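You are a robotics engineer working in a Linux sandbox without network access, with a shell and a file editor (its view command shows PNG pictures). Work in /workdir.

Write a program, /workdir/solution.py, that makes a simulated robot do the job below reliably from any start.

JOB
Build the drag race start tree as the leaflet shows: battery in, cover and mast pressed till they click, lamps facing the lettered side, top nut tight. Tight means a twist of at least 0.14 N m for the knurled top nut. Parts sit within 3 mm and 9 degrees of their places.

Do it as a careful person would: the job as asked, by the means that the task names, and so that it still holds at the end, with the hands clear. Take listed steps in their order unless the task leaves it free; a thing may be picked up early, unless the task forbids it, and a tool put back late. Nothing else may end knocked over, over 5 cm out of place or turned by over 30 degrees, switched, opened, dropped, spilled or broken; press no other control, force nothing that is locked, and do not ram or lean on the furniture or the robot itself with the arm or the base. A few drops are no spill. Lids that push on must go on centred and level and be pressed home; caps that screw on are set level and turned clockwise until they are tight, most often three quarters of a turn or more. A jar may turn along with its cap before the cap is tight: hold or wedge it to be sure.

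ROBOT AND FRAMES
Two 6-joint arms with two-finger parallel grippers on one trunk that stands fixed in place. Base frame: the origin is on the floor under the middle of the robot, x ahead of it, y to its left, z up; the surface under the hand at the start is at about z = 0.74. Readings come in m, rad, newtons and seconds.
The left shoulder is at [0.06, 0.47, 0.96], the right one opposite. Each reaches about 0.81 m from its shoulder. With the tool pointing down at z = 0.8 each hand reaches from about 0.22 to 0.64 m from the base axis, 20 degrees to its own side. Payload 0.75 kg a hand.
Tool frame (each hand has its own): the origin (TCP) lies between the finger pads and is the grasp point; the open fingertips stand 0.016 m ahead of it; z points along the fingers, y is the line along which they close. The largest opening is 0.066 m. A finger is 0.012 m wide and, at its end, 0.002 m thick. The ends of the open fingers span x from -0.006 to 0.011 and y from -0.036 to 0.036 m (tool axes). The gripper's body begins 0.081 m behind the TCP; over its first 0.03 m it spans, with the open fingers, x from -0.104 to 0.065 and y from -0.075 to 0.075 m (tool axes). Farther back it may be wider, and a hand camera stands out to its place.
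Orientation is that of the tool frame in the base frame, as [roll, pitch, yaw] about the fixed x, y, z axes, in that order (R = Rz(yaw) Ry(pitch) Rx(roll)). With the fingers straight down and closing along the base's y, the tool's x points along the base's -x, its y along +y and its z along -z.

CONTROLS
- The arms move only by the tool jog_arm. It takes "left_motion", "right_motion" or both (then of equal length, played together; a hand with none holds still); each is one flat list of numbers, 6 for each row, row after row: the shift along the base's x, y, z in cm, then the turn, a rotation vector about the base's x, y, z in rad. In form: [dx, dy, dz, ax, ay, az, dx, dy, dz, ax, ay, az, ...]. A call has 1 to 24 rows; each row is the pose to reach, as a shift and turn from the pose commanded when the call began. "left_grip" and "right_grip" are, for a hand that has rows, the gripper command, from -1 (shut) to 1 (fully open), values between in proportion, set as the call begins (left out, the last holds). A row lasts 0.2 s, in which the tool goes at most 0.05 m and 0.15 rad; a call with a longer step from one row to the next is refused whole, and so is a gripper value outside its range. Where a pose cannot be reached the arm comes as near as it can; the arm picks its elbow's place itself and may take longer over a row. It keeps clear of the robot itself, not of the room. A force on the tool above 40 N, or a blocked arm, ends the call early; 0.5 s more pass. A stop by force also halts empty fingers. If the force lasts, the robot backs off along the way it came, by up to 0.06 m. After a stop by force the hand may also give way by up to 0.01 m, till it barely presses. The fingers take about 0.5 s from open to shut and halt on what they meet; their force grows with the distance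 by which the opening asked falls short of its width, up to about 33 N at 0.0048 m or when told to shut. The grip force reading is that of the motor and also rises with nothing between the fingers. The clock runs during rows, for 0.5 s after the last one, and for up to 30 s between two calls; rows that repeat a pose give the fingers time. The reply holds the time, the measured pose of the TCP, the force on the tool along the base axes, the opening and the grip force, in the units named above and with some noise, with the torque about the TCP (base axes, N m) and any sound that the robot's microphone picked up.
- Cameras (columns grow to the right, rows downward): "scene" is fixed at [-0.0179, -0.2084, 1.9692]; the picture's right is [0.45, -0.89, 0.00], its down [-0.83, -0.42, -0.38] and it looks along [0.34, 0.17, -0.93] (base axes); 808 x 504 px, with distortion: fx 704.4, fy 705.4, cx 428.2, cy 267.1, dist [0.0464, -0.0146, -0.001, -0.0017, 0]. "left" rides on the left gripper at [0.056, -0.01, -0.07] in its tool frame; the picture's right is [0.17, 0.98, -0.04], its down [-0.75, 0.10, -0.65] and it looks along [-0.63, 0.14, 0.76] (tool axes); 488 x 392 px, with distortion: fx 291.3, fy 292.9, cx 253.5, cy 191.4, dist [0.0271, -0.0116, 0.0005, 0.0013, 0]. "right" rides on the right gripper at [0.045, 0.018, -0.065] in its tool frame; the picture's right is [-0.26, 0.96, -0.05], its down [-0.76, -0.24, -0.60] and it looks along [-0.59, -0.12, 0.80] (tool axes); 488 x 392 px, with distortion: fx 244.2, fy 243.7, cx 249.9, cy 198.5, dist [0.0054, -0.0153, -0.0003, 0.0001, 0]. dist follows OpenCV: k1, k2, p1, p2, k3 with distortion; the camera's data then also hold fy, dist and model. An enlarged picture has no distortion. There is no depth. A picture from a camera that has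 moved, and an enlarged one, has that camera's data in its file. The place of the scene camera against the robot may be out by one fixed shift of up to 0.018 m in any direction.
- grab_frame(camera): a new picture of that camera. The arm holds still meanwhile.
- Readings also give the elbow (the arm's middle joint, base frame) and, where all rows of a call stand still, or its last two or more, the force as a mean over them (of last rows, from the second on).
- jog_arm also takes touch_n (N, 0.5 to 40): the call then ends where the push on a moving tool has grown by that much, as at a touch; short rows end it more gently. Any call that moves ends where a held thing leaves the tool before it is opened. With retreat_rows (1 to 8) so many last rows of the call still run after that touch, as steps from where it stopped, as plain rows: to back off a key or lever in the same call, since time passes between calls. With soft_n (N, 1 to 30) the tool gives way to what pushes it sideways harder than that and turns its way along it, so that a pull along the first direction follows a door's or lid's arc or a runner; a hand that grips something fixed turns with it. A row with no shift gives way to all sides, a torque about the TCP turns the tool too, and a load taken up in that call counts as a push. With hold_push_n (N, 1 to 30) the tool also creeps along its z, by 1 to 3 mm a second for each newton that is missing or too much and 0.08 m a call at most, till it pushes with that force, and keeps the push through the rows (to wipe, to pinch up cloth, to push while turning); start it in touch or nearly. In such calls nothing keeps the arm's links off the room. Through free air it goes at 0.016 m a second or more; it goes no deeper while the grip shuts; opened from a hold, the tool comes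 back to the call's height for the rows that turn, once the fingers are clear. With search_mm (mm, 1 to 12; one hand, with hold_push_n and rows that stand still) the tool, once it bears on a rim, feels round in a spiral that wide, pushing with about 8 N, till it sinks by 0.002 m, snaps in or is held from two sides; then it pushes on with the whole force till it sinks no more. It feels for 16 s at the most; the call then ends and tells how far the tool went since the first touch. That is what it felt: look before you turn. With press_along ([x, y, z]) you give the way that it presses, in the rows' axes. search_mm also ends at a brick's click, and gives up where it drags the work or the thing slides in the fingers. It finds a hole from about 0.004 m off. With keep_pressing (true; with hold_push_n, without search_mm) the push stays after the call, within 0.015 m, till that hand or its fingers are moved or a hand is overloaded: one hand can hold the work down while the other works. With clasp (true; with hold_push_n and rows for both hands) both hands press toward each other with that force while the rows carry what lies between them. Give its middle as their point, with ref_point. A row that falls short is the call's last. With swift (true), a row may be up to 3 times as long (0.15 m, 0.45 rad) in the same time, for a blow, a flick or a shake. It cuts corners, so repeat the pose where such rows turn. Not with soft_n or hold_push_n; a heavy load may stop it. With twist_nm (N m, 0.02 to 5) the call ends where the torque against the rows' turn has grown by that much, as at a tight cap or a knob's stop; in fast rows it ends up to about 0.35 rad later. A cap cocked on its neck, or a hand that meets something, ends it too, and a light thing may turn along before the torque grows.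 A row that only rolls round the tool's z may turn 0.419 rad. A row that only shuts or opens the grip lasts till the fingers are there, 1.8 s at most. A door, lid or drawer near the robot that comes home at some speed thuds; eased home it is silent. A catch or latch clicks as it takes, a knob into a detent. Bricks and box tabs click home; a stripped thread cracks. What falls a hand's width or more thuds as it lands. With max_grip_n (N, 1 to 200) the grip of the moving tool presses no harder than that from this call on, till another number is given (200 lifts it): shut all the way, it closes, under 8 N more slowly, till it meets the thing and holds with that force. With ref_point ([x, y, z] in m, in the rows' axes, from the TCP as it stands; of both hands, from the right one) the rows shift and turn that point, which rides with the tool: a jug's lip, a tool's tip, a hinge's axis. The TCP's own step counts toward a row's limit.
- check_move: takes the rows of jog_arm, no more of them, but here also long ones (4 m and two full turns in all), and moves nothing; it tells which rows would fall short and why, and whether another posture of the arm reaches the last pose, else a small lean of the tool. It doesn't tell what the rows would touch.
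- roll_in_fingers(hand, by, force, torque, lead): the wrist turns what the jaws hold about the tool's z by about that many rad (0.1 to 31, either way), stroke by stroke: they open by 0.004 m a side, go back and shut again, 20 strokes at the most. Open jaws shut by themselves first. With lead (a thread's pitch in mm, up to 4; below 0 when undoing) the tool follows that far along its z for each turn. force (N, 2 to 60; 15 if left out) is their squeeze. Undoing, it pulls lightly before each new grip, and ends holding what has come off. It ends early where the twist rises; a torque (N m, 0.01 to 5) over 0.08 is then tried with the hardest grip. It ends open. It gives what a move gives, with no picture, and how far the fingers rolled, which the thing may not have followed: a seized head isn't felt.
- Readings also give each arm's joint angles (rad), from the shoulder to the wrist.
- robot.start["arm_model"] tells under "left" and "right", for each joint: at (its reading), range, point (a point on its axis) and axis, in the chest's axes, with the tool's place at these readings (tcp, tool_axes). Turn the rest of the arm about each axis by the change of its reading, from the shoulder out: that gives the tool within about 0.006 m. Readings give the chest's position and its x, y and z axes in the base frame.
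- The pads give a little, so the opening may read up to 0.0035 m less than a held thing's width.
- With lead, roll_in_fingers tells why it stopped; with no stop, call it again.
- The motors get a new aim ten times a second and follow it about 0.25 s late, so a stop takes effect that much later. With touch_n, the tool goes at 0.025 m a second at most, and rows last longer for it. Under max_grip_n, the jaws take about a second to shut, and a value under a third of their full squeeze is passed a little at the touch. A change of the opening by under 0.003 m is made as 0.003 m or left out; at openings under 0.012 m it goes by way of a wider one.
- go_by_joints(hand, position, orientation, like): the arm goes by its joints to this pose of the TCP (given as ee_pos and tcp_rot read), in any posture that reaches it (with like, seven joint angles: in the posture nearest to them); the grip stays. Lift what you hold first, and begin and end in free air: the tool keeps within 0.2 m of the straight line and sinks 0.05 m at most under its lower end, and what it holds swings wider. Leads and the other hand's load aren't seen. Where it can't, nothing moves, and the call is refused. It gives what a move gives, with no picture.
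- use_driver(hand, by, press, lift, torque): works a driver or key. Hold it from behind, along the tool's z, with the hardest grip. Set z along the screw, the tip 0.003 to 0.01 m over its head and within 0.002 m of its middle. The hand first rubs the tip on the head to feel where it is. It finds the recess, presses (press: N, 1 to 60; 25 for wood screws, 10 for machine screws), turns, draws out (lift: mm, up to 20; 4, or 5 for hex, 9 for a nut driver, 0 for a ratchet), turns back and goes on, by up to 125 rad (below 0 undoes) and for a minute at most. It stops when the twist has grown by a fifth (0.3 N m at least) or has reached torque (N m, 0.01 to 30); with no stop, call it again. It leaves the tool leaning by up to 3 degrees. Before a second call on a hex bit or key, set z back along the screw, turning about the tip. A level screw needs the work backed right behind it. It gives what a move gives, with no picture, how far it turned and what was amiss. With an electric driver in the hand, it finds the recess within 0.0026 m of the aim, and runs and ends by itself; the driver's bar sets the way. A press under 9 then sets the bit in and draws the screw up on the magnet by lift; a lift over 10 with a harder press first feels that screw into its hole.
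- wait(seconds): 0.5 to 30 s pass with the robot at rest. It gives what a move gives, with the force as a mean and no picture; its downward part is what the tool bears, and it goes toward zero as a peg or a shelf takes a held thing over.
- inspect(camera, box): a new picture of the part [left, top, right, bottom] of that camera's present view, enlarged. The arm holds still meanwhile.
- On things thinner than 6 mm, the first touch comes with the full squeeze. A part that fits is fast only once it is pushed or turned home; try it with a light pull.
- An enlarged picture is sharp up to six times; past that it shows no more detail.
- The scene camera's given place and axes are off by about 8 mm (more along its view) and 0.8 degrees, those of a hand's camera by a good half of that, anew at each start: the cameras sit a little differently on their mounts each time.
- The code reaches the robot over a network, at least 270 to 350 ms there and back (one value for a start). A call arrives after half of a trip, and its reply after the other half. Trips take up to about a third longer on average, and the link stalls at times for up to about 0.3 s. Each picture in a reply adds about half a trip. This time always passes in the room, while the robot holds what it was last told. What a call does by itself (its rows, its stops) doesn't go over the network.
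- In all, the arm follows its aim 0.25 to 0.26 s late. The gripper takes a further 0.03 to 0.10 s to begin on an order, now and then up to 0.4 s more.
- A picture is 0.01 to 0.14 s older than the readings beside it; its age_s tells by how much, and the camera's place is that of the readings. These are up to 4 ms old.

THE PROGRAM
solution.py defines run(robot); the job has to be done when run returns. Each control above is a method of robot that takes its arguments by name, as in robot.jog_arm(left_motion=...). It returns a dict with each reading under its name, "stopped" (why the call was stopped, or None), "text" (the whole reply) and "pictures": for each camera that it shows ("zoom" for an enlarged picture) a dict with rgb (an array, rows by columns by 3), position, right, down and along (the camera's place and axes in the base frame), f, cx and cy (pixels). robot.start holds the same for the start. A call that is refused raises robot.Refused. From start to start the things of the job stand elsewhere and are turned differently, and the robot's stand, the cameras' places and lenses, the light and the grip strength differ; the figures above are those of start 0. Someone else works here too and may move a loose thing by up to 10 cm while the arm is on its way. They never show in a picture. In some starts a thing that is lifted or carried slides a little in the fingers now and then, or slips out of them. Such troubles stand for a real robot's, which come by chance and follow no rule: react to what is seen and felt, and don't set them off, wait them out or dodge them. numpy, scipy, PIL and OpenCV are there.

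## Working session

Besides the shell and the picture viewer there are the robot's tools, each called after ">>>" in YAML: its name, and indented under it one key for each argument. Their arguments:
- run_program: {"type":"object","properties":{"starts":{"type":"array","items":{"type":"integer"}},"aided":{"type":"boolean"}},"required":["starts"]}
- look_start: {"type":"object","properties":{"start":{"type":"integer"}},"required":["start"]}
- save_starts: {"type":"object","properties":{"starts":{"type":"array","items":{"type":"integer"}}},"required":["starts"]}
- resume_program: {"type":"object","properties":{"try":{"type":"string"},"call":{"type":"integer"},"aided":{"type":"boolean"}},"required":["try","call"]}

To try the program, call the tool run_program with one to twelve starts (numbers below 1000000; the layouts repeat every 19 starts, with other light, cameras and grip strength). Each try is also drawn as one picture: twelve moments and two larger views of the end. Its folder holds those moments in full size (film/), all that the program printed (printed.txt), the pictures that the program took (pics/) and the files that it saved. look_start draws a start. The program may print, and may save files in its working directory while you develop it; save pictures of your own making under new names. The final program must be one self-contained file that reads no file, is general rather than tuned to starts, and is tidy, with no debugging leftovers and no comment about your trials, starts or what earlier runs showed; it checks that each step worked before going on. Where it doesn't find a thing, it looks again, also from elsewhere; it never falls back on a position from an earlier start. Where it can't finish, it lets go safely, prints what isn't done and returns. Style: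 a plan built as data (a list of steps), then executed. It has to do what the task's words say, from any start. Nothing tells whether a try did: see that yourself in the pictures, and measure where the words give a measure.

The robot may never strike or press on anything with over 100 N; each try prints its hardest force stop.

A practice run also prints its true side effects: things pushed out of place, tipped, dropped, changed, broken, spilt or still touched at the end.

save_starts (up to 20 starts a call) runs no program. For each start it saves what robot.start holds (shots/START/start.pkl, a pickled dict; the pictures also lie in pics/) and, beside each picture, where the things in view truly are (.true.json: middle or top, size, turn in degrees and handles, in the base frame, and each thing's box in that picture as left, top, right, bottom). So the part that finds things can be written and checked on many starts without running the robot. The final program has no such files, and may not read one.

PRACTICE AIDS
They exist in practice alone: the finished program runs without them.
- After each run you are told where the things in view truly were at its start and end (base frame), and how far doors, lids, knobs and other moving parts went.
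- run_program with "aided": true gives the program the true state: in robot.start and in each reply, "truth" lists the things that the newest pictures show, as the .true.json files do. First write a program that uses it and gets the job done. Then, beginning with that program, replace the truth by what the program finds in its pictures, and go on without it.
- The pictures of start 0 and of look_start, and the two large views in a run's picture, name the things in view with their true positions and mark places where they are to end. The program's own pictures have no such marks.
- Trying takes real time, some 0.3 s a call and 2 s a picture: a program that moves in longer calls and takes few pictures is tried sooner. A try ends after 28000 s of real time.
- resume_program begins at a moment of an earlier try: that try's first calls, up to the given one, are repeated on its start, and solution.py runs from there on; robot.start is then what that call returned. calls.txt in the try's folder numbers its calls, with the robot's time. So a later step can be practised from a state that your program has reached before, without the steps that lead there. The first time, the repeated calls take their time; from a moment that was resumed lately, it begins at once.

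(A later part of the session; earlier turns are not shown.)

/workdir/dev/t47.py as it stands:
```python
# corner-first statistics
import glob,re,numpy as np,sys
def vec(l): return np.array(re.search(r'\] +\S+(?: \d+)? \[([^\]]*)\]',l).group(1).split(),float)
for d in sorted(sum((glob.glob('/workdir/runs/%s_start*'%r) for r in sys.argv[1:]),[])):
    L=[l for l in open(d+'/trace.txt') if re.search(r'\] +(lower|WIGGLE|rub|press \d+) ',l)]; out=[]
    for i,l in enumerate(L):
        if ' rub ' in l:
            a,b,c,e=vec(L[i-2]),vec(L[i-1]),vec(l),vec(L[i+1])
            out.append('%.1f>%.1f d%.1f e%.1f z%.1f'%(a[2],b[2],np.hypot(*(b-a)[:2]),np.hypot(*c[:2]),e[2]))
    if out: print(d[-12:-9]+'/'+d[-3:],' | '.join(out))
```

>>> run_program:
  starts: [251,252,253,254,255,256,257,258,259,266,268,269]

```text
start 251: the program ran to its end; ended at 1624 s after 670 calls; force stops 0; side effects: none; picture: runs/033_start251/film.png
truly, at the start (base frame, m): start tree base middle [0.488, 0.194, 0.768], turned -83.0 degrees; block battery middle [0.336, -0.008, 0.758], turned -177.0 degrees; red lamp pod middle [0.403, -0.021, 0.76], turned 137.0 degrees; green lamp pod middle [0.287, 0.25, 0.76], turned -120.0 degrees; amber lamp pod middle [0.431, 0.044, 0.76], turned 153.0 degrees; amber lamp pod middle [0.452, 0.308, 0.76], turned 59.0 degrees; amber lamp pod middle [0.346, 0.091, 0.76], turned -51.0 degrees; white lamp pod middle [0.522, 0.04, 0.76], turned 96.0 degrees; battery cover middle [0.389, -0.15, 0.761], turned 149.0 degrees; square mast middle [0.473, -0.087, 0.836], turned -90.0 degrees; knurled top nut middle [0.486, -0.014, 0.759], turned -66.0 degrees; start tree leaflet middle [0.666, 0.084, 0.88], turned -90.0 degrees;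 boxed car middle [0.462, -0.284, 0.767], turned 26.0 degrees
truly, at the end (base frame, m): start tree base middle [0.488, 0.195, 0.768], turned -83.0 degrees; block battery middle [0.492, 0.153, 0.777], turned -83.0 degrees; red lamp pod middle [0.481, 0.225, 0.799], turned -83.0 degrees; green lamp pod middle [0.48, 0.225, 0.821], turned -83.0 degrees; amber lamp pod middle [0.48, 0.225, 0.864], turned -83.0 degrees; amber lamp pod middle [0.48, 0.225, 0.886], turned -83.0 degrees; amber lamp pod middle [0.48, 0.225, 0.843], turned -82.0 degrees; white lamp pod middle [0.48, 0.225, 0.908], turned -83.0 degrees; battery cover middle [0.493, 0.153, 0.779], turned -83.0 degrees; knurled top nut middle [0.484, 0.226, 0.93], turned -18.0 degrees; flat teal box inner wall middle [0.307, -0.509, 0.749], turned to 0.0 degrees (shut 90.0, open 0.0)
truly, parts that move: flat teal box right side turns from 90 (shut) to 0 (open) degrees: 0 at the start, 0 to 0 on the way, 0 at the end; flat teal box front wall turns from 90 (shut) to 0 (open) degrees: -0 at the start, -0 to -0 on the way, -0 at the end; flat teal box right back ear turns from 90 (shut) to 0 (open) degrees: 0 at the start, 0 to 0 on the way, 0 at the end; flat teal box wall top turns from 90 (shut) to 0 (open) degrees: -0 at the start, -0 to -0 on the way, -0 at the end; flat teal box inner wall turns from 90 (shut) to 0 (open) degrees: 0 at the start, 0 to 0 on the way, 0 at the end; flat teal box back wall turns from 90 (shut) to 0 (open) degrees: -0 at the start, -0 to -0 on the way, -0 at the end; flat teal box left front ear turns from 90 (shut) to 0 (open) degrees: -0 at the start, -0 to -0 on the way, -0 at the end; flat teal box left side turns from 90 (shut) to 0 (open) degrees: 0 at the start, 0 to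 0 on the way, 0 at the end
[670] END real 2977 s cpu 184 s

start 252: the program ran to its end; ended at 1579 s after 643 calls; force stops 0; side effects: none; picture: runs/033_start252/film.png
truly, at the start (base frame, m): start tree base middle [0.409, -0.145, 0.76], turned -7.0 degrees; block battery middle [0.414, 0.094, 0.749], turned -146.0 degrees; red lamp pod middle [0.344, 0.024, 0.751], turned 107.0 degrees; green lamp pod middle [0.498, 0.011, 0.751], turned 160.0 degrees; amber lamp pod middle [0.284, -0.165, 0.751], turned -122.0 degrees; amber lamp pod middle [0.422, 0.026, 0.751], turned -126.0 degrees; amber lamp pod middle [0.268, -0.352, 0.751], turned -96.0 degrees; white lamp pod middle [0.531, 0.101, 0.751], turned -147.0 degrees; battery cover middle [0.361, -0.244, 0.752], turned -62.0 degrees; square mast middle [0.475, -0.265, 0.825], turned -96.0 degrees; knurled top nut middle [0.533, -0.281, 0.75], turned 114.0 degrees; boxed car middle [0.372, -0.518, 0.752], turned 7.0 degrees; flat teal box left front ear middle [0.317, -0.572, 0.74], turned to -0.0 degrees (shut 90.0, open 0.0); flat teal box left side middle [0.41, -0.582, 0.74], turned to 0.0 degrees (shut 90.0, open 0.0); flat teal box left back ear middle [0.499, -0.592, 0.74], turned to 0.0 degrees (shut 90.0, open 0.0); flat teal box front wall middle [0.308, -0.669, 0.74], turned to -0.0 degrees (shut 90.0, open 0.0)
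truly, at the end (base frame, m): start tree base middle [0.408, -0.145, 0.76], turned -7.0 degrees; red lamp pod middle [0.378, -0.145, 0.789], turned -7.0 degrees; green lamp pod middle [0.378, -0.145, 0.81], turned -4.0 degrees; amber lamp pod middle [0.378, -0.145, 0.831], turned -7.0 degrees; amber lamp pod middle [0.378, -0.145, 0.852], turned -7.0 degrees; amber lamp pod middle [0.377, -0.145, 0.873], turned -7.0 degrees; white lamp pod middle [0.377, -0.145, 0.895], turned -7.0 degrees; battery cover middle [0.448, -0.15, 0.77], turned -7.0 degrees; knurled top nut middle [0.378, -0.141, 0.916], turned 51.0 degrees; flat teal box inner wall middle [0.259, -0.664, 0.74], turned to 0.0 degrees (shut 90.0, open 0.0); flat teal box right front ear middle [0.295, -0.767, 0.74], turned to -0.0 degrees (shut 90.0, open 0.0); flat teal box wall top middle [0.284, -0.667, 0.74], turned to -0.0 degrees (shut 90.0, open 0.0); flat teal box front wall middle [0.308, -0.669, 0.74], turned to -0.0 degrees (shut 90.0, open 0.0); boxed car middle [0.331, -0.868, 0.752], turned 41.0 degrees; flat teal box right side middle [0.388, -0.777, 0.74], turned to 0.0 degrees (shut 90.0, open 0.0); flat teal box left front ear middle [0.317, -0.572, 0.74], turned to -0.0 degrees (shut 90.0, open 0.0)
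truly, parts that move: flat teal box left front ear turns from 90 (shut) to 0 (open) degrees: -0 at the start, -0 to -0 on the way, -0 at the end; flat teal box left side turns from 90 (shut) to 0 (open) degrees: 0 at the start, 0 to 0 on the way, 0 at the end; flat teal box left back ear turns from 90 (shut) to 0 (open) degrees: 0 at the start, 0 to 0 on the way, 0 at the end; flat teal box front wall turns from 90 (shut) to 0 (open) degrees: -0 at the start, -0 to -0 on the way, -0 at the end; flat teal box wall top turns from 90 (shut) to 0 (open) degrees: -0 at the start, -0 to -0 on the way, -0 at the end; flat teal box inner wall turns from 90 (shut) to 0 (open) degrees: 0 at the start, 0 to 0 on the way, 0 at the end; flat teal box right front ear turns from 90 (shut) to 0 (open) degrees: -0 at the start, -0 to -0 on the way, -0 at the end; flat teal box back wall turns from 90 (shut) to 0 (open) degrees: -0 at the start, -0 to -0 on the way, -0 at the end
[643] END real 2587 s cpu 167 s

start 253: the program ran to its end; ended at 1379 s after 605 calls; force stops 0; side effects: none; picture: runs/033_start253/film.png
truly, at the start (base frame, m): start tree base middle [0.411, -0.244, 0.762], turned 42.0 degrees; block battery middle [0.46, 0.001, 0.752], turned 103.0 degrees; red lamp pod middle [0.38, -0.121, 0.754], turned 29.0 degrees; green lamp pod middle [0.515, -0.094, 0.754], turned -14.0 degrees; amber lamp pod middle [0.316, -0.024, 0.754], turned 58.0 degrees; amber lamp pod middle [0.53, 0.002, 0.754], turned 77.0 degrees; amber lamp pod middle [0.302, -0.144, 0.754], turned 84.0 degrees; white lamp pod middle [0.266, -0.226, 0.754], turned -134.0 degrees; battery cover middle [0.333, -0.334, 0.755], turned -120.0 degrees; square mast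 middle [0.428, -0.367, 0.822], turned -103.0 degrees; knurled top nut middle [0.307, -0.383, 0.754], turned -97.0 degrees; boxed car middle [0.361, -0.605, 0.757], turned 44.0 degrees; flat teal box left front ear middle [0.236, -0.653, 0.744], turned to -0.0 degrees (shut 90.0, open 0.0); flat teal box left side middle [0.327, -0.674, 0.744], turned to 0.0 degrees (shut 90.0, open 0.0); start tree leaflet middle [0.655, -0.245, 0.876], turned -103.0 degrees; flat teal box left back ear middle [0.415, -0.694, 0.744], turned to 0.0 degrees (shut 90.0, open 0.0)
truly, at the end (base frame, m): start tree base middle [0.412, -0.246, 0.762], turned 39.0 degrees; block battery middle [0.44, -0.224, 0.77], turned 39.0 degrees; red lamp pod middle [0.393, -0.266, 0.789], turned 39.0 degrees; green lamp pod middle [0.393, -0.266, 0.809], turned 39.0 degrees; amber lamp pod middle [0.393, -0.266, 0.828], turned 39.0 degrees; amber lamp pod middle [0.392, -0.266, 0.867], turned 39.0 degrees; amber lamp pod middle [0.392, -0.266, 0.847], turned 39.0 degrees; white lamp pod middle [0.392, -0.267, 0.886], turned 37.0 degrees; battery cover middle [0.441, -0.223, 0.772], turned 39.0 degrees; knurled top nut middle [0.39, -0.264, 0.906], turned -147.0 degrees; flat teal box inner wall middle [0.168, -0.738, 0.744], turned to 0.0 degrees (shut 90.0, open 0.0); flat teal box wall top middle [0.192, -0.743, 0.744], turned to -0.0 degrees (shut 90.0, open 0.0); flat teal box front wall middle [0.216, -0.749, 0.744], turned to -0.0 degrees (shut 90.0, open 0.0); flat teal box right front ear middle [0.192, -0.844, 0.744], turned to -0.0 degrees (shut 90.0, open 0.0); flat teal box left front ear middle [0.236, -0.653, 0.744], turned to -0.0 degrees (shut 90.0, open 0.0); flat teal box middle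 [0.305, -0.769, 0.744], turned -103.0 degrees
truly, parts that move: flat teal box left front ear turns from 90 (shut) to 0 (open) degrees: -0 at the start, -0 to -0 on the way, -0 at the end; flat teal box left side turns from 90 (shut) to 0 (open) degrees: 0 at the start, 0 to 0 on the way, 0 at the end; flat teal box left back ear turns from 90 (shut) to 0 (open) degrees: 0 at the start, 0 to 0 on the way, 0 at the end; flat teal box inner wall turns from 90 (shut) to 0 (open) degrees: 0 at the start, 0 to 0 on the way, 0 at the end; flat teal box front wall turns from 90 (shut) to 0 (open) degrees: -0 at the start, -0 to -0 on the way, -0 at the end; flat teal box right side turns from 90 (shut) to 0 (open) degrees: 0 at the start, 0 to 0 on the way, 0 at the end; flat teal box wall top turns from 90 (shut) to 0 (open) degrees: -0 at the start, -0 to -0 on the way, -0 at the end; flat teal box right front ear turns from 90 (shut) to 0 (open) degrees: -0 at the start, -0 to -0 on the way, -0 at the end
[605] END real 2757 s cpu 163 s

start 254: the program ran to its end; ended at 1559 s after 638 calls; force stops 0; side effects: none; picture: runs/033_start254/film.png
truly, at the start (base frame, m): start tree base middle [0.459, -0.257, 0.755], turned 66.0 degrees; block battery middle [0.51, 0.012, 0.745], turned 66.0 degrees; red lamp pod middle [0.281, -0.308, 0.747], turned 96.0 degrees; green lamp pod middle [0.259, -0.4, 0.747], turned 38.0 degrees; amber lamp pod middle [0.242, -0.255, 0.747], turned -135.0 degrees; amber lamp pod middle [0.565, -0.128, 0.747], turned -97.0 degrees; amber lamp pod middle [0.378, -0.076, 0.747], turned 139.0 degrees; white lamp pod middle [0.349, -0.188, 0.747], turned 118.0 degrees; battery cover middle [0.395, 0.013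, 0.748], turned 45.0 degrees; square mast middle [0.383, -0.365, 0.82], turned -121.0 degrees; knurled top nut middle [0.558, -0.07, 0.746], turned -1.0 degrees; start tree leaflet middle [0.635, -0.298, 0.868], turned -120.0 degrees; boxed car middle [0.191, -0.5, 0.749], turned -82.0 degrees; flat teal box left back ear middle [0.271, -0.673, 0.737], turned to 0.0 degrees (shut 90.0, open 0.0); flat teal box left side middle [0.194, -0.627, 0.737], turned to 0.0 degrees (shut 90.0, open 0.0); model workshop leaflet middle [0.737, -0.546, 0.868], turned 59.0 degrees
truly, at the end (base frame, m): start tree base middle [0.457, -0.258, 0.755], turned 67.0 degrees; block battery middle [0.473, -0.221, 0.764], turned 67.0 degrees; red lamp pod middle [0.449, -0.286, 0.784], turned 67.0 degrees; green lamp pod middle [0.449, -0.286, 0.805], turned 65.0 degrees; amber lamp pod middle [0.448, -0.286, 0.846], turned 65.0 degrees; amber lamp pod middle [0.448, -0.286, 0.867], turned 66.0 degrees; amber lamp pod middle [0.448, -0.286, 0.826], turned 66.0 degrees; white lamp pod middle [0.448, -0.286, 0.888], turned 68.0 degrees; battery cover middle [0.473, -0.222, 0.766], turned 66.0 degrees; knurled top nut middle [0.445, -0.285, 0.909], turned -37.0 degrees; flat teal box right side middle [0.094, -0.796, 0.737], turned to 0.0 degrees (shut 90.0, open 0.0); flat teal box middle [0.144, -0.711, 0.737], turned -121.0 degrees; flat teal box right back ear middle [0.171, -0.842, 0.737], turned to 0.0 degrees (shut 90.0, open 0.0); flat teal box back wall middle [0.222, -0.758, 0.737], turned to -0.0 degrees (shut 90.0, open 0.0); flat teal box right front ear middle [0.014, -0.748, 0.737], turned to -0.0 degrees (shut 90.0, open 0.0); flat teal box front wall middle [0.066,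 -0.665, 0.737], turned to -0.0 degrees (shut 90.0, open 0.0)
truly, parts that move: flat teal box left back ear turns from 90 (shut) to 0 (open) degrees: 0 at the start, 0 to 0 on the way, 0 at the end; flat teal box left side turns from 90 (shut) to 0 (open) degrees: 0 at the start, 0 to 0 on the way, 0 at the end; flat teal box left lid wing turns from 90 (shut) to 0 (open) degrees: 0 at the start, 0 to 0 on the way, 0 at the end; flat teal box back wall turns from 90 (shut) to 0 (open) degrees: -0 at the start, -0 to -0 on the way, -0 at the end; flat teal box right side turns from 90 (shut) to 0 (open) degrees: 0 at the start, 0 to 0 on the way, 0 at the end; flat teal box right front ear turns from 90 (shut) to 0 (open) degrees: -0 at the start, -0 to -0 on the way, -0 at the end; flat teal box front wall turns from 90 (shut) to 0 (open) degrees: -0 at the start, -0 to -0 on the way, -0 at the end; flat teal box lid turns from 90 (shut) to 0 (open) degrees: -0 at the start, -0 to -0 on the way, -0 at the end
[638] END real 2875 s cpu 171 s

start 255: the program ran to its end; ended at 1954 s after 776 calls; force stops 0; side effects: none; picture: runs/033_start255/film.png
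truly, at the start (base frame, m): start tree base middle [0.485, -0.008, 0.766], turned -98.0 degrees; block battery middle [0.398, -0.145, 0.756], turned 6.0 degrees; red lamp pod middle [0.389, 0.053, 0.758], turned 68.0 degrees; green lamp pod middle [0.369, 0.233, 0.758], turned 90.0 degrees; amber lamp pod middle [0.518, -0.168, 0.758], turned 173.0 degrees; amber lamp pod middle [0.468, 0.197, 0.758], turned -151.0 degrees; amber lamp pod middle [0.366, -0.032, 0.758], turned 10.0 degrees; white lamp pod middle [0.497, 0.12, 0.758], turned 97.0 degrees; battery cover middle [0.585, 0.106, 0.759], turned -20.0 degrees; square mast middle [0.46, -0.206, 0.829], turned -102.0 degrees; knurled top nut middle [0.371, 0.141, 0.757], turned 61.0 degrees; boxed car middle [0.307, -0.4, 0.765], turned -42.0 degrees; start tree leaflet middle [0.685, -0.081, 0.879], turned -102.0 degrees
truly, at the end (base frame, m): start tree base middle [0.332, -0.071, 0.766], turned -99.0 degrees; red lamp pod middle [0.333, -0.042, 0.794], turned -99.0 degrees; green lamp pod middle [0.333, -0.042, 0.815], turned -99.0 degrees; amber lamp pod middle [0.333, -0.042, 0.835], turned -99.0 degrees; amber lamp pod middle [0.333, -0.042, 0.855], turned -99.0 degrees; amber lamp pod middle [0.333, -0.042, 0.875], turned -98.0 degrees; white lamp pod middle [0.333, -0.042, 0.896], turned -98.0 degrees; battery cover middle [0.327, -0.109, 0.776], turned 82.0 degrees; knurled top nut middle [0.337, -0.042, 0.916], turned -138.0 degrees; flat teal box right front ear middle [0.229, -0.685, 0.748], turned to -0.0 degrees (shut 90.0, open 0.0); boxed car middle [0.287, -0.803, 0.759], turned -12.0 degrees; flat teal box inner wall middle [0.204, -0.579, 0.748], turned to 0.0 degrees (shut 90.0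, open 0.0); flat teal box right side middle [0.319, -0.705, 0.748], turned to 0.0 degrees (shut 90.0, open 0.0); flat teal box wall top middle [0.227, -0.585, 0.748], turned to -0.0 degrees (shut 90.0, open 0.0); flat teal box front wall middle [0.252, -0.59, 0.748], turned to -0.0 degrees (shut 90.0, open 0.0); flat teal box middle [0.34, -0.61, 0.748], turned -102.0 degrees
truly, parts that move: flat teal box left back ear turns from 90 (shut) to 0 (open) degrees: 0 at the start, 0 to 0 on the way, 0 at the end; flat teal box back wall turns from 90 (shut) to 0 (open) degrees: -0 at the start, -0 to -0 on the way, -0 at the end; flat teal box left side turns from 90 (shut) to 0 (open) degrees: 0 at the start, 0 to 0 on the way, 0 at the end; flat teal box left lid wing turns from 90 (shut) to 0 (open) degrees: 0 at the start, 0 to 0 on the way, 0 at the end; flat teal box right front ear turns from 90 (shut) to 0 (open) degrees: -0 at the start, -0 to -0 on the way, -0 at the end; flat teal box right side turns from 90 (shut) to 0 (open) degrees: 0 at the start, 0 to 0 on the way, 0 at the end; flat teal box front wall turns from 90 (shut) to 0 (open) degrees: -0 at the start, -0 to -0 on the way, -0 at the end; flat teal box inner wall turns from 90 (shut) to 0 (open) degrees: 0 at the start, 0 to 0 on the way, 0 at the end
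[776] END real 3212 s cpu 186 s

start 256: the program ran to its end; ended at 1698 s after 678 calls; force stops 0; side effects: none; picture: runs/033_start256/film.png
truly, at the start (base frame, m): start tree base middle [0.548, 0.263, 0.769], turned -24.0 degrees; block battery middle [0.496, 0.136, 0.759], turned 127.0 degrees; red lamp pod middle [0.426, -0.15, 0.76], turned 20.0 degrees; green lamp pod middle [0.422, 0.285, 0.76], turned 179.0 degrees; amber lamp pod middle [0.45, 0.068, 0.76], turned 89.0 degrees; amber lamp pod middle [0.393, 0.064, 0.76], turned -109.0 degrees; amber lamp pod middle [0.414, 0.352, 0.76], turned -65.0 degrees; white lamp pod middle [0.327, 0.132, 0.76], turned -64.0 degrees; battery cover middle [0.493, -0.027, 0.761], turned 68.0 degrees; square mast middle [0.499, -0.077, 0.833], turned -98.0 degrees; knurled top nut middle [0.519, 0.055, 0.76], turned 125.0 degrees; boxed car middle [0.483, -0.247, 0.791], turned 101.0 degrees; start tree leaflet middle [0.714, 0.065, 0.881], turned -98.0 degrees; flat teal box left front ear middle [0.335, -0.38, 0.75], turned to -0.0 degrees (shut 90.0, open 0.0); flat teal box left side middle [0.427, -0.392, 0.75], turned to 0.0 degrees (shut 90.0, open 0.0)
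truly, at the end (base frame, m): start tree base middle [0.548, 0.263, 0.769], turned -24.0 degrees; block battery middle [0.583, 0.247, 0.778], turned -24.0 degrees; red lamp pod middle [0.519, 0.272, 0.798], turned -22.0 degrees; green lamp pod middle [0.519, 0.272, 0.819], turned -24.0 degrees; amber lamp pod middle [0.519, 0.272, 0.881], turned -24.0 degrees; amber lamp pod middle [0.519, 0.272, 0.86], turned -24.0 degrees; amber lamp pod middle [0.519, 0.272, 0.839], turned -24.0 degrees; white lamp pod middle [0.519, 0.272, 0.901], turned -24.0 degrees; battery cover middle [0.584, 0.247, 0.779], turned -24.0 degrees; knurled top nut middle [0.521, 0.275, 0.923], turned -151.0 degrees; flat teal box right front ear middle [0.308, -0.574, 0.75], turned to -0.0 degrees (shut 90.0, open 0.0); flat teal box inner wall middle [0.275, -0.471, 0.75], turned to 0.0 degrees (shut 90.0, open 0.0); flat teal box right side middle [0.4, -0.587, 0.75], turned to 0.0 degrees (shut 90.0, open 0.0)
truly, parts that move: flat teal box left front ear turns from 90 (shut) to 0 (open) degrees: -0 at the start, -0 to -0 on the way, -0 at the end; flat teal box left side turns from 90 (shut) to 0 (open) degrees: 0 at the start, 0 to 0 on the way, 0 at the end; flat teal box left back ear turns from 90 (shut) to 0 (open) degrees: 0 at the start, 0 to 0 on the way, 0 at the end; flat teal box left lid wing turns from 90 (shut) to 0 (open) degrees: 0 at the start, 0 to 0 on the way, 0 at the end; flat teal box back wall turns from 90 (shut) to 0 (open) degrees: -0 at the start, -0 to -0 on the way, -0 at the end; flat teal box right front ear turns from 90 (shut) to 0 (open) degrees: -0 at the start, -0 to -0 on the way, -0 at the end; flat teal box right side turns from 90 (shut) to 0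 (open) degrees: 0 at the start, 0 to 0 on the way, 0 at the end; flat teal box right back ear turns from 90 (shut) to 0 (open) degrees: 0 at the start, 0 to 0 on the way, 0 at the end
[678] END real 3001 s cpu 207 s

start 257: the program ran to its end; ended at 2118 s after 857 calls; force stops 0; side effects: none; picture: runs/033_start257/film.png
truly, at the start (base frame, m): start tree base middle [0.5, 0.0, 0.764], turned 6.0 degrees; block battery middle [0.455, 0.189, 0.753], turned -50.0 degrees; red lamp pod middle [0.534, 0.152, 0.755], turned 87.0 degrees; green lamp pod middle [0.568, -0.117, 0.755], turned -51.0 degrees; amber lamp pod middle [0.348, 0.1, 0.755], turned -87.0 degrees; amber lamp pod middle [0.4, -0.172, 0.755], turned 108.0 degrees; amber lamp pod middle [0.373, 0.19, 0.755], turned -166.0 degrees; white lamp pod middle [0.468, -0.111, 0.755], turned 17.0 degrees; battery cover middle [0.375, -0.084, 0.756], turned -90.0 degrees; square mast middle [0.56, -0.207, 0.832], turned -88.0 degrees; knurled top nut middle [0.431, -0.296, 0.755], turned -101.0 degrees; boxed car middle [0.469, -0.444, 0.761], turned 39.0 degrees
truly, at the end (base frame, m): start tree base middle [0.426, -0.079, 0.764], turned 4.0 degrees; block battery middle [0.467, -0.076, 0.774], turned 4.0 degrees; red lamp pod middle [0.395, -0.085, 0.794], turned 3.0 degrees; green lamp pod middle [0.395, -0.085, 0.816], turned 4.0 degrees; amber lamp pod middle [0.395, -0.085, 0.838], turned 5.0 degrees; amber lamp pod middle [0.395, -0.085, 0.881], turned 4.0 degrees; amber lamp pod middle [0.395, -0.085, 0.86], turned 4.0 degrees; white lamp pod middle [0.395, -0.085, 0.903], turned 4.0 degrees; battery cover middle [0.467, -0.076, 0.775], turned -176.0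 degrees; knurled top nut middle [0.395, -0.081, 0.925], turned -71.0 degrees; flat teal box inner wall middle [0.408, -0.634, 0.744], turned to 0.0 degrees (shut 90.0, open 0.0)
truly, parts that move: flat teal box inner wall turns from 90 (shut) to 0 (open) degrees: 0 at the start, 0 to 0 on the way, 0 at the end; flat teal box wall top turns from 90 (shut) to 0 (open) degrees: -0 at the start, -0 to -0 on the way, -0 at the end; flat teal box front wall turns from 90 (shut) to 0 (open) degrees: -0 at the start, -0 to -0 on the way, -0 at the end; flat teal box left front ear turns from 90 (shut) to 0 (open) degrees: -0 at the start, -0 to -0 on the way, -0 at the end; flat teal box left side turns from 90 (shut) to 0 (open) degrees: 0 at the start, 0 to 0 on the way, 0 at the end; flat teal box left back ear turns from 90 (shut) to 0 (open) degrees: 0 at the start, 0 to 0 on the way, 0 at the end; flat teal box right front ear turns from 90 (shut) to 0 (open) degrees: -0 at the start, -0 to -0 on the way, -0 at the end; flat teal box right side turns from 90 (shut) to 0 (open) degrees: 0 at the start, 0 to 0 on the way, 0 at the end
[857] END real 3523 s cpu 194 s

start 258: the program ran to its end; ended at 1766 s after 719 calls; force stops 0; side effects: none; picture: runs/033_start258/film.png
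truly, at the start (base frame, m): start tree base middle [0.525, -0.025, 0.757], turned -89.0 degrees; block battery middle [0.359, 0.117, 0.747], turned -178.0 degrees; red lamp pod middle [0.501, 0.122, 0.748], turned 60.0 degrees; green lamp pod middle [0.437, -0.287, 0.748], turned -106.0 degrees; amber lamp pod middle [0.298, 0.119, 0.748], turned 98.0 degrees; amber lamp pod middle [0.355, -0.046, 0.748], turned 163.0 degrees; amber lamp pod middle [0.395, 0.054, 0.748], turned 6.0 degrees; white lamp pod middle [0.412, 0.178, 0.748], turned -79.0 degrees; battery cover middle [0.45, -0.168, 0.749], turned -8.0 degrees; square mast middle [0.524, -0.19, 0.825], turned -85.0 degrees; knurled top nut middle [0.33, -0.221, 0.748], turned -140.0 degrees; start tree leaflet middle [0.696, 0.018, 0.869], turned -86.0 degrees
truly, at the end (base frame, m): start tree base middle [0.371, -0.083, 0.757], turned -88.0 degrees; block battery middle [0.372, -0.124, 0.766], turned -89.0 degrees; red lamp pod middle [0.367, -0.052, 0.788], turned -88.0 degrees; green lamp pod middle [0.367, -0.052, 0.81], turned -90.0 degrees; amber lamp pod middle [0.366, -0.052, 0.854], turned -89.0 degrees; amber lamp pod middle [0.367, -0.052, 0.832], turned -89.0 degrees; amber lamp pod middle [0.367, -0.052, 0.876], turned -89.0 degrees; white lamp pod middle [0.367, -0.052, 0.897], turned -87.0 degrees; battery cover middle [0.373, -0.125, 0.768], turned 92.0 degrees; knurled top nut middle [0.371, -0.052, 0.92], turned -38.0 degrees
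truly, parts that move: flat teal box front wall turns from 90 (shut) to 0 (open) degrees: -0 at the start, -0 to -0 on the way, -0 at the end; flat teal box left front ear turns from 90 (shut) to 0 (open) degrees: -0 at the start, -0 to -0 on the way, -0 at the end; flat teal box left side turns from 90 (shut) to 0 (open) degrees: 0 at the start, 0 to 0 on the way, 0 at the end; flat teal box inner wall turns from 90 (shut) to 0 (open) degrees: 0 at the start, 0 to 0 on the way, 0 at the end; flat teal box left lid wing turns from 90 (shut) to 0 (open) degrees: 0 at the start, 0 to 0 on the way, 0 at the end; flat teal box left back ear turns from 90 (shut) to 0 (open) degrees: 0 at the start, 0 to 0 on the way, 0 at the end; flat teal box wall top turns from 90 (shut) to 0 (open) degrees: -0 at the start, -0 to -0 on the way, -0 at the end
[719] END real 2940 s cpu 163 s

start 259: the program ran to its end; ended at 1502 s after 626 calls; force stops 0; side effects: none; picture: runs/033_start259/film.png
truly, at the start (base frame, m): start tree base middle [0.321, -0.367, 0.762], turned -18.0 degrees; block battery middle [0.317, -0.113, 0.752], turned -126.0 degrees; red lamp pod middle [0.38, -0.022, 0.754], turned 177.0 degrees; green lamp pod middle [0.52, -0.205, 0.754], turned 77.0 degrees; amber lamp pod middle [0.305, -0.25, 0.754], turned -124.0 degrees; amber lamp pod middle [0.413, -0.246, 0.754], turned -119.0 degrees; amber lamp pod middle [0.49, -0.073, 0.754], turned -152.0 degrees; white lamp pod middle [0.368, 0.099, 0.754], turned 68.0 degrees; battery cover middle [0.399, -0.098, 0.755], turned 41.0 degrees; square mast middle [0.44, -0.332, 0.83], turned -102.0 degrees; knurled top nut middle [0.431, 0.058, 0.753], turned 152.0 degrees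; boxed car middle [0.326, -0.549, 0.756], turned 19.0 degrees; flat teal box left front ear middle [0.253, -0.622, 0.743], turned to -0.0 degrees (shut 90.0, open 0.0); flat teal box left side middle [0.344, -0.641, 0.743], turned to 0.0 degrees (shut 90.0, open 0.0); start tree leaflet middle [0.654, -0.219, 0.874], turned -103.0 degrees; flat teal box left back ear middle [0.432, -0.66, 0.743], turned to 0.0 degrees (shut 90.0, open 0.0)
truly, at the end (base frame, m): start tree base middle [0.321, -0.367, 0.762], turned -18.0 degrees; block battery middle [0.361, -0.38, 0.771], turned -18.0 degrees; red lamp pod middle [0.29, -0.36, 0.793], turned -18.0 degrees; green lamp pod middle [0.291, -0.361, 0.815], turned -18.0 degrees; amber lamp pod middle [0.291, -0.361, 0.858], turned -18.0 degrees; amber lamp pod middle [0.29, -0.361, 0.88], turned -18.0 degrees; amber lamp pod middle [0.29, -0.361, 0.836], turned -19.0 degrees; white lamp pod middle [0.29, -0.36, 0.902], turned -18.0 degrees; battery cover middle [0.361, -0.379, 0.773], turned -18.0 degrees; knurled top nut middle [0.292, -0.357, 0.924], turned 33.0 degrees; flat teal box inner wall middle [0.187, -0.708, 0.743], turned to 0.0 degrees (shut 90.0, open 0.0); flat teal box right front ear middle [0.213, -0.814, 0.743], turned to -0.0 degrees (shut 90.0, open 0.0); flat teal box wall top middle [0.211, -0.713, 0.743], turned to -0.0 degrees (shut 90.0, open 0.0); flat teal box front wall middle [0.235, -0.718, 0.743], turned to -0.0 degrees (shut 90.0, open 0.0); boxed car middle [0.224, -0.914, 0.756], turned 10.0 degrees; flat teal box right side middle [0.304, -0.833, 0.743], turned to 0.0 degrees (shut 90.0, open 0.0)
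truly, parts that move: flat teal box left front ear turns from 90 (shut) to 0 (open) degrees: -0 at the start, -0 to -0 on the way, -0 at the end; flat teal box left side turns from 90 (shut) to 0 (open) degrees: 0 at the start, 0 to 0 on the way, 0 at the end; flat teal box left back ear turns from 90 (shut) to 0 (open) degrees: 0 at the start, 0 to 0 on the way, 0 at the end; flat teal box inner wall turns from 90 (shut) to 0 (open) degrees: 0 at the start, 0 to 0 on the way, 0 at the end; flat teal box right front ear turns from 90 (shut) to 0 (open) degrees: -0 at the start, -0 to -0 on the way, -0 at the end; flat teal box wall top turns from 90 (shut) to 0 (open) degrees: -0 at the start, -0 to -0 on the way, -0 at the end; flat teal box front wall turns from 90 (shut) to 0 (open) degrees: -0 at the start, -0 to -0 on the way, -0 at the end; flat teal box right side turns from 90 (shut) to 0 (open) degrees: 0 at the start, 0 to 0 on the way, 0 at the end
[626] END real 2950 s cpu 161 s

start 266: the program ran to its end; ended at 383 s after 102 calls; force stops 0; side effects: none; picture: runs/033_start266/film.png
truly, at the start (base frame, m): start tree base middle [0.399, -0.147, 0.759], turned -115.0 degrees; block battery middle [0.599, -0.163, 0.749], turned 127.0 degrees; red lamp pod middle [0.473, 0.19, 0.751], turned 99.0 degrees; green lamp pod middle [0.505, 0.067, 0.751], turned 78.0 degrees; amber lamp pod middle [0.302, 0.135, 0.751], turned -14.0 degrees; amber lamp pod middle [0.342, -0.023, 0.751], turned 98.0 degrees; amber lamp pod middle [0.535, 0.135, 0.751], turned 122.0 degrees; white lamp pod middle [0.431, 0.287, 0.751], turned 139.0 degrees; battery cover middle [0.415, 0.036, 0.752], turned 84.0 degrees; square mast middle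 [0.528, -0.111, 0.825], turned -78.0 degrees; knurled top nut middle [0.529, -0.028, 0.75], turned -66.0 degrees; boxed car middle [0.578, -0.345, 0.753], turned -32.0 degrees; start tree leaflet middle [0.682, 0.096, 0.871], turned -78.0 degrees; flat teal box left front ear middle [0.476, -0.452, 0.74], turned to -0.0 degrees (shut 90.0, open 0.0); flat teal box left side middle [0.567, -0.432, 0.74], turned to 0.0 degrees (shut 90.0, open 0.0); flat teal box left back ear middle [0.655, -0.413, 0.74], turned to 0.0 degrees (shut 90.0, open 0.0)
truly, at the end (base frame, m): start tree base middle [0.399, -0.147, 0.759], turned -115.0 degrees; block battery middle [0.625, -0.17, 0.749], turned -43.0 degrees; red lamp pod middle [0.473, 0.19, 0.751], turned 99.0 degrees; green lamp pod middle [0.505, 0.067, 0.751], turned 78.0 degrees; amber lamp pod middle [0.302, 0.135, 0.751], turned -14.0 degrees; amber lamp pod middle [0.342, -0.023, 0.751], turned 98.0 degrees; amber lamp pod middle [0.535, 0.135, 0.751], turned 122.0 degrees; white lamp pod middle [0.431, 0.287, 0.751], turned 139.0 degrees; battery cover middle [0.415, 0.036, 0.752], turned 84.0 degrees; square mast middle [0.528, -0.111, 0.825], turned -78.0 degrees; knurled top nut middle [0.529, -0.028, 0.75], turned -66.0 degrees
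truly, parts that move: flat teal box left front ear turns from 90 (shut) to 0 (open) degrees: -0 at the start, -0 to -0 on the way, -0 at the end; flat teal box left side turns from 90 (shut) to 0 (open) degrees: 0 at the start, 0 to 0 on the way, 0 at the end; flat teal box left back ear turns from 90 (shut) to 0 (open) degrees: 0 at the start, 0 to 0 on the way, 0 at the end; flat teal box inner wall turns from 90 (shut) to 0 (open) degrees: 0 at the start, 0 to 0 on the way, 0 at the end; flat teal box wall top turns from 90 (shut) to 0 (open) degrees: -0 at the start, -0 to -0 on the way, -0 at the end; flat teal box front wall turns from 90 (shut) to 0 (open) degrees: -0 at the start, -0 to -0 on the way, -0 at the end; flat teal box right side turns from 90 (shut) to 0 (open) degrees: 0 at the start, 0 to 0 on the way, 0 at the end; flat teal box left lid wing turns from 90 (shut) to 0 (open) degrees: 0 at the start, 0 to 0 on the way, 0 at the end
[102] Not done: bring the base within reach; lay the bat
[102] END real 834 s cpu 362 s

start 268: the program ran to its end; ended at 1743 s after 713 calls; force stops 0; side effects: none; picture: runs/033_start268/film.png
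truly, at the start (base frame, m): start tree base middle [0.496, -0.014, 0.766], turned -106.0 degrees; block battery middle [0.442, 0.161, 0.757], turned 45.0 degrees; red lamp pod middle [0.509, 0.097, 0.758], turned -93.0 degrees; green lamp pod middle [0.462, 0.217, 0.758], turned -43.0 degrees; amber lamp pod middle [0.353, 0.047, 0.758], turned 79.0 degrees; amber lamp pod middle [0.327, -0.049, 0.758], turned 54.0 degrees; amber lamp pod middle [0.275, -0.232, 0.758], turned 152.0 degrees; white lamp pod middle [0.438, 0.087, 0.758], turned 175.0 degrees; battery cover middle [0.411, 0.008, 0.759], turned 43.0 degrees; square mast middle [0.442, -0.176, 0.827], turned -100.0 degrees; knurled top nut middle [0.355, 0.173, 0.758], turned 115.0 degrees; boxed car middle [0.372, -0.364, 0.794], turned 72.0 degrees; start tree leaflet middle [0.66, -0.025, 0.88], turned -101.0 degrees; flat teal box left side middle [0.354, -0.487, 0.749], turned to 0.0 degrees (shut 90.0, open 0.0)
truly, at the end (base frame, m): start tree base middle [0.324, -0.048, 0.766], turned -104.0 degrees; block battery middle [0.315, -0.084, 0.775], turned -104.0 degrees; red lamp pod middle [0.327, -0.021, 0.793], turned -104.0 degrees; green lamp pod middle [0.327, -0.021, 0.813], turned -104.0 degrees; amber lamp pod middle [0.328, -0.021, 0.871], turned -103.0 degrees; amber lamp pod middle [0.328, -0.021, 0.832], turned -104.0 degrees; amber lamp pod middle [0.328, -0.021, 0.852], turned -103.0 degrees; white lamp pod middle [0.328, -0.021, 0.89], turned -102.0 degrees; battery cover middle [0.315, -0.084, 0.776], turned 76.0 degrees; knurled top nut middle [0.331, -0.022, 0.91], turned -63.0 degrees; boxed car middle [0.29, -0.779, 0.76], turned -10.0 degrees
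truly, parts that move: flat teal box left side turns from 90 (shut) to 0 (open) degrees: 0 at the start, 0 to 0 on the way, 0 at the end; flat teal box back wall turns from 90 (shut) to 0 (open) degrees: -0 at the start, -0 to -0 on the way, -0 at the end; flat teal box left back ear turns from 90 (shut) to 0 (open) degrees: 0 at the start, 0 to 0 on the way, 0 at the end; flat teal box lid turns from 90 (shut) to 0 (open) degrees: -0 at the start, -0 to -0 on the way, -0 at the end; flat teal box right side turns from 90 (shut) to 0 (open) degrees: 0 at the start, 0 to 0 on the way, 0 at the end; flat teal box front wall turns from 90 (shut) to 0 (open) degrees: -0 at the start, -0 to -0 on the way, -0 at the end; flat teal box left front ear turns from 90 (shut) to 0 (open) degrees: -0 at the start, -0 to -0 on the way, -0 at the end; flat teal box right back ear turns from 90 (shut) to 0 (open) degrees: 0 at the start, 0 to 0 on the way, 0 at the end
[713] END real 3029 s cpu 182 s

start 269: the program ran to its end; ended at 1932 s after 773 calls; force stops 0; side effects: none; picture: runs/033_start269/film.png
truly, at the start (base frame, m): start tree base middle [0.493, -0.038, 0.752], turned -77.0 degrees; block battery middle [0.485, 0.113, 0.742], turned -179.0 degrees; red lamp pod middle [0.327, -0.017, 0.743], turned -13.0 degrees; green lamp pod middle [0.318, 0.068, 0.743], turned -87.0 degrees; amber lamp pod middle [0.502, 0.188, 0.743], turned -40.0 degrees; amber lamp pod middle [0.401, 0.145, 0.743], turned -148.0 degrees; amber lamp pod middle [0.426, 0.071, 0.743], turned -79.0 degrees; white lamp pod middle [0.38, -0.205, 0.743], turned -105.0 degrees; battery cover middle [0.368, -0.095, 0.744], turned -128.0 degrees; square mast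 middle [0.526, -0.211, 0.817], turned -87.0 degrees; knurled top nut middle [0.402, 0.012, 0.743], turned 24.0 degrees; boxed car middle [0.555, -0.414, 0.772], turned 69.0 degrees; start tree leaflet middle [0.71, -0.03, 0.864], turned -87.0 degrees
truly, at the end (base frame, m): start tree base middle [0.409, -0.118, 0.752], turned -76.0 degrees; block battery middle [0.418, -0.157, 0.761], turned -75.0 degrees; red lamp pod middle [0.398, -0.09, 0.781], turned -72.0 degrees; green lamp pod middle [0.398, -0.09, 0.802], turned -72.0 degrees; amber lamp pod middle [0.398, -0.09, 0.865], turned -74.0 degrees; amber lamp pod middle [0.398, -0.09, 0.823], turned -74.0 degrees; amber lamp pod middle [0.398, -0.09, 0.844], turned -73.0 degrees; white lamp pod middle [0.398, -0.09, 0.886], turned -73.0 degrees; battery cover middle [0.419, -0.156, 0.763], turned -76.0 degrees; knurled top nut middle [0.402, -0.089, 0.907], turned -97.0 degrees; flat teal box inner wall middle [0.38, -0.64, 0.733], turned to 0.0 degrees (shut 90.0, open 0.0); flat teal box right front ear middle [0.433, -0.735, 0.733], turned to -0.0 degrees (shut 90.0, open 0.0); flat teal box wall top middle [0.405, -0.638, 0.733], turned to -0.0 degrees (shut 90.0, open 0.0)
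truly, parts that move: flat teal box left front ear turns from 90 (shut) to 0 (open) degrees: -0 at the start, -0 to -0 on the way, -0 at the end; flat teal box wall top turns from 90 (shut) to 0 (open) degrees: -0 at the start, -0 to -0 on the way, -0 at the end; flat teal box front wall turns from 90 (shut) to 0 (open) degrees: -0 at the start, -0 to -0 on the way, -0 at the end; flat teal box inner wall turns from 90 (shut) to 0 (open) degrees: 0 at the start, 0 to 0 on the way, 0 at the end; flat teal box left side turns from 90 (shut) to 0 (open) degrees: 0 at the start, 0 to 0 on the way, 0 at the end; flat teal box right front ear turns from 90 (shut) to 0 (open) degrees: -0 at the start, -0 to -0 on the way, -0 at the end; flat teal box left back ear turns from 90 (shut) to 0 (open) degrees: 0 at the start, 0 to 0 on the way, 0 at the end; flat teal box left lid wing turns from 90 (shut) to 0 (open) degrees: 0 at the start, 0 to 0 on the way, 0 at the end
[773] END real 3197 s cpu 188 s
```

```bash
cd /workdir && dev/sm 033; python3 dev/t47.py 033; cut -c1-170 runs/033_start266/trace.txt | grep -v -e "learn" -e "cand" | head -90
```

```text
--- 251 [663] TWIST 0.23 5.0 i 0.87/132 [ 0.1 0.3 0.9 -1.2 0.3 0.1]
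--- 252 [636] TWIST 0.24 5.0 i 0.90/132 [ 0.2 -0.1 1.1 0.5 0.3 0.2]
--- 253 [598] TWIST 0.24 5.0 i 0.95/132 [ 0.6 -0.3 0.9 -0.5 0.1 -0.4]
--- 254 [631] TWIST 0.25 5.0 i 0.92/132 [-0. -0.2 1.2 -0.5 0.3 -0. ]
 1 [95] the battery does not sit in its place
--- 255 [768] TWIST 0.23 5.0 i 0.93/134 [-0. -0.4 0.3 0.8 0.2 0.8]
--- 256 [671] TWIST 0.23 5.0 i 0.64/104 0.92/131 [ 0.7 2.6 1.8 -1.3 0.6 2.1]
 1 [299] the amber pod is not to be seen where it was
--- 257 [849] TWIST 0.29 5.0 i 0.93/108 [-0.2 -0.1 -0.1 -0.1 -0.1 0. ]
 1 [167] the battery does not sit in its place
--- 258 [712] TWIST 0.35 5.0 i 0.92/132 [-0. 0.1 1.3 0.5 -0.5 0. ]
--- 259 [619] TWIST 0.26 5.0 i 0.93/134 [-0.2 0. 1.4 0.2 0.3 0.2]
--- 266  
 1 [46] the right arm was stopped: stopped in row 4 (right hand): the held thing left the tool
 7 [60] no way was found to move the battery
--- 268 [705] TWIST 0.27 5.0 i 0.84/134 [ 0.2 0.1 1.1 0.7 -0.4 0.2]
--- 269 [766] TWIST 0.22 5.0 i 0.91/132 [ 0.1 -0.2 1. -0.3 0.2 -0.2]
033/251 4.4>6.5 d3.6 e0.7 z0.9
033/252 5.4>7.3 d3.3 e1.4 z1.8
033/253 5.2>6.4 d2.6 e1.5 z3.0
033/254 4.9>3.9 d0.4 e0.9 z0.8
033/255 4.4>5.1 d3.4 e0.8 z1.3
033/256 5.3>6.0 d2.3 e1.0 z1.7
033/257 4.7>4.9 d1.6 e0.9 z1.1
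033/258 4.8>4.9 d3.0 e0.9 z1.1
033/259 5.4>5.7 d1.0 e1.1 z1.7
033/268 4.8>5.6 d2.8 e0.5 z1.7
033/269 5.1>5.8 d2.0 e1.2 z1.1
[0] ===== find the parts t=0
[11] find: missing [] scale 1.008
[17]   mount left 0.98/219 [-6.   0.5  8.7  0.1  0.2 -0.2]
[18] find: missing [] scale 1.008
[20] find: missing [] scale 1.008
[23] find: missing [] scale 1.008
[31]   mount right 0.98/232 [ 1.9 -0.4 -7.8 -0.4  0.3  0.1]
[32] find: missing [] scale 1.008
[34] find: missing [] scale 1.008
[37] find: missing [] scale 1.008
[37] SEARCH
[37] ===== bring the base within reach t=106
[37] SEARCH
[37] PICK battery right w48 tilt11L cost18.4
[39]   refit battery True 0.91/225 [-0.1  0.1 -0.  -0.   0.   0.2]
[42]   home_in 2 calls [ 0.1  0.   1.2  0.1 -0.5 -0.1]
[44] gripped w 48.6 28.2
[45] SETDOWN battery [-110.8   -5.8    0.     0.     0.   155.3]
[46]    !jog_arm: stopped in row 4 (right hand): the held thing left the tool; the commanded pose is now the measured one | stopped in row 4 (right hand): the held thing 
[46] PRINT bring the base within reach: the right arm was stopped: stopped in row 4 (right hand): the held thing left the tool; the commanded pose is now the measured one
[50] SEARCH
[60] find: missing [] scale 1.008
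[60] PRINT bring the base within reach: no way was found to move the battery
[60] SEARCH
[67] find: missing [] scale 1.008
[67] PRINT bring the base within reach: no way was found to move the battery
[67] SEARCH
[74] find: missing [] scale 1.008
[74] PRINT bring the base within reach: no way was found to move the battery
[74] SEARCH
[81] find: missing [] scale 1.008
[81] PRINT bring the base within reach: no way was found to move the battery
[81] SEARCH
[88] find: missing [] scale 1.008
[88] PRINT bring the base within reach: no way was found to move the battery
[88] SEARCH
[95] find: missing [] scale 1.008
[95] PRINT bring the base within reach: no way was found to move the battery
[95] SEARCH
[102] find: missing [] scale 1.008
[102] PRINT bring the base within reach: no way was found to move the battery
[102] PRINT Not done: bring the base within reach; lay the battery in its bay; press the cover on till it clicks; press the mast in till it clicks; slide on lamp pod 1 (r
[102] ===== let go t=179
[102] ===== take the hands clear t=179
[102] PRINT END real 834 s cpu 362 s pics 67
```

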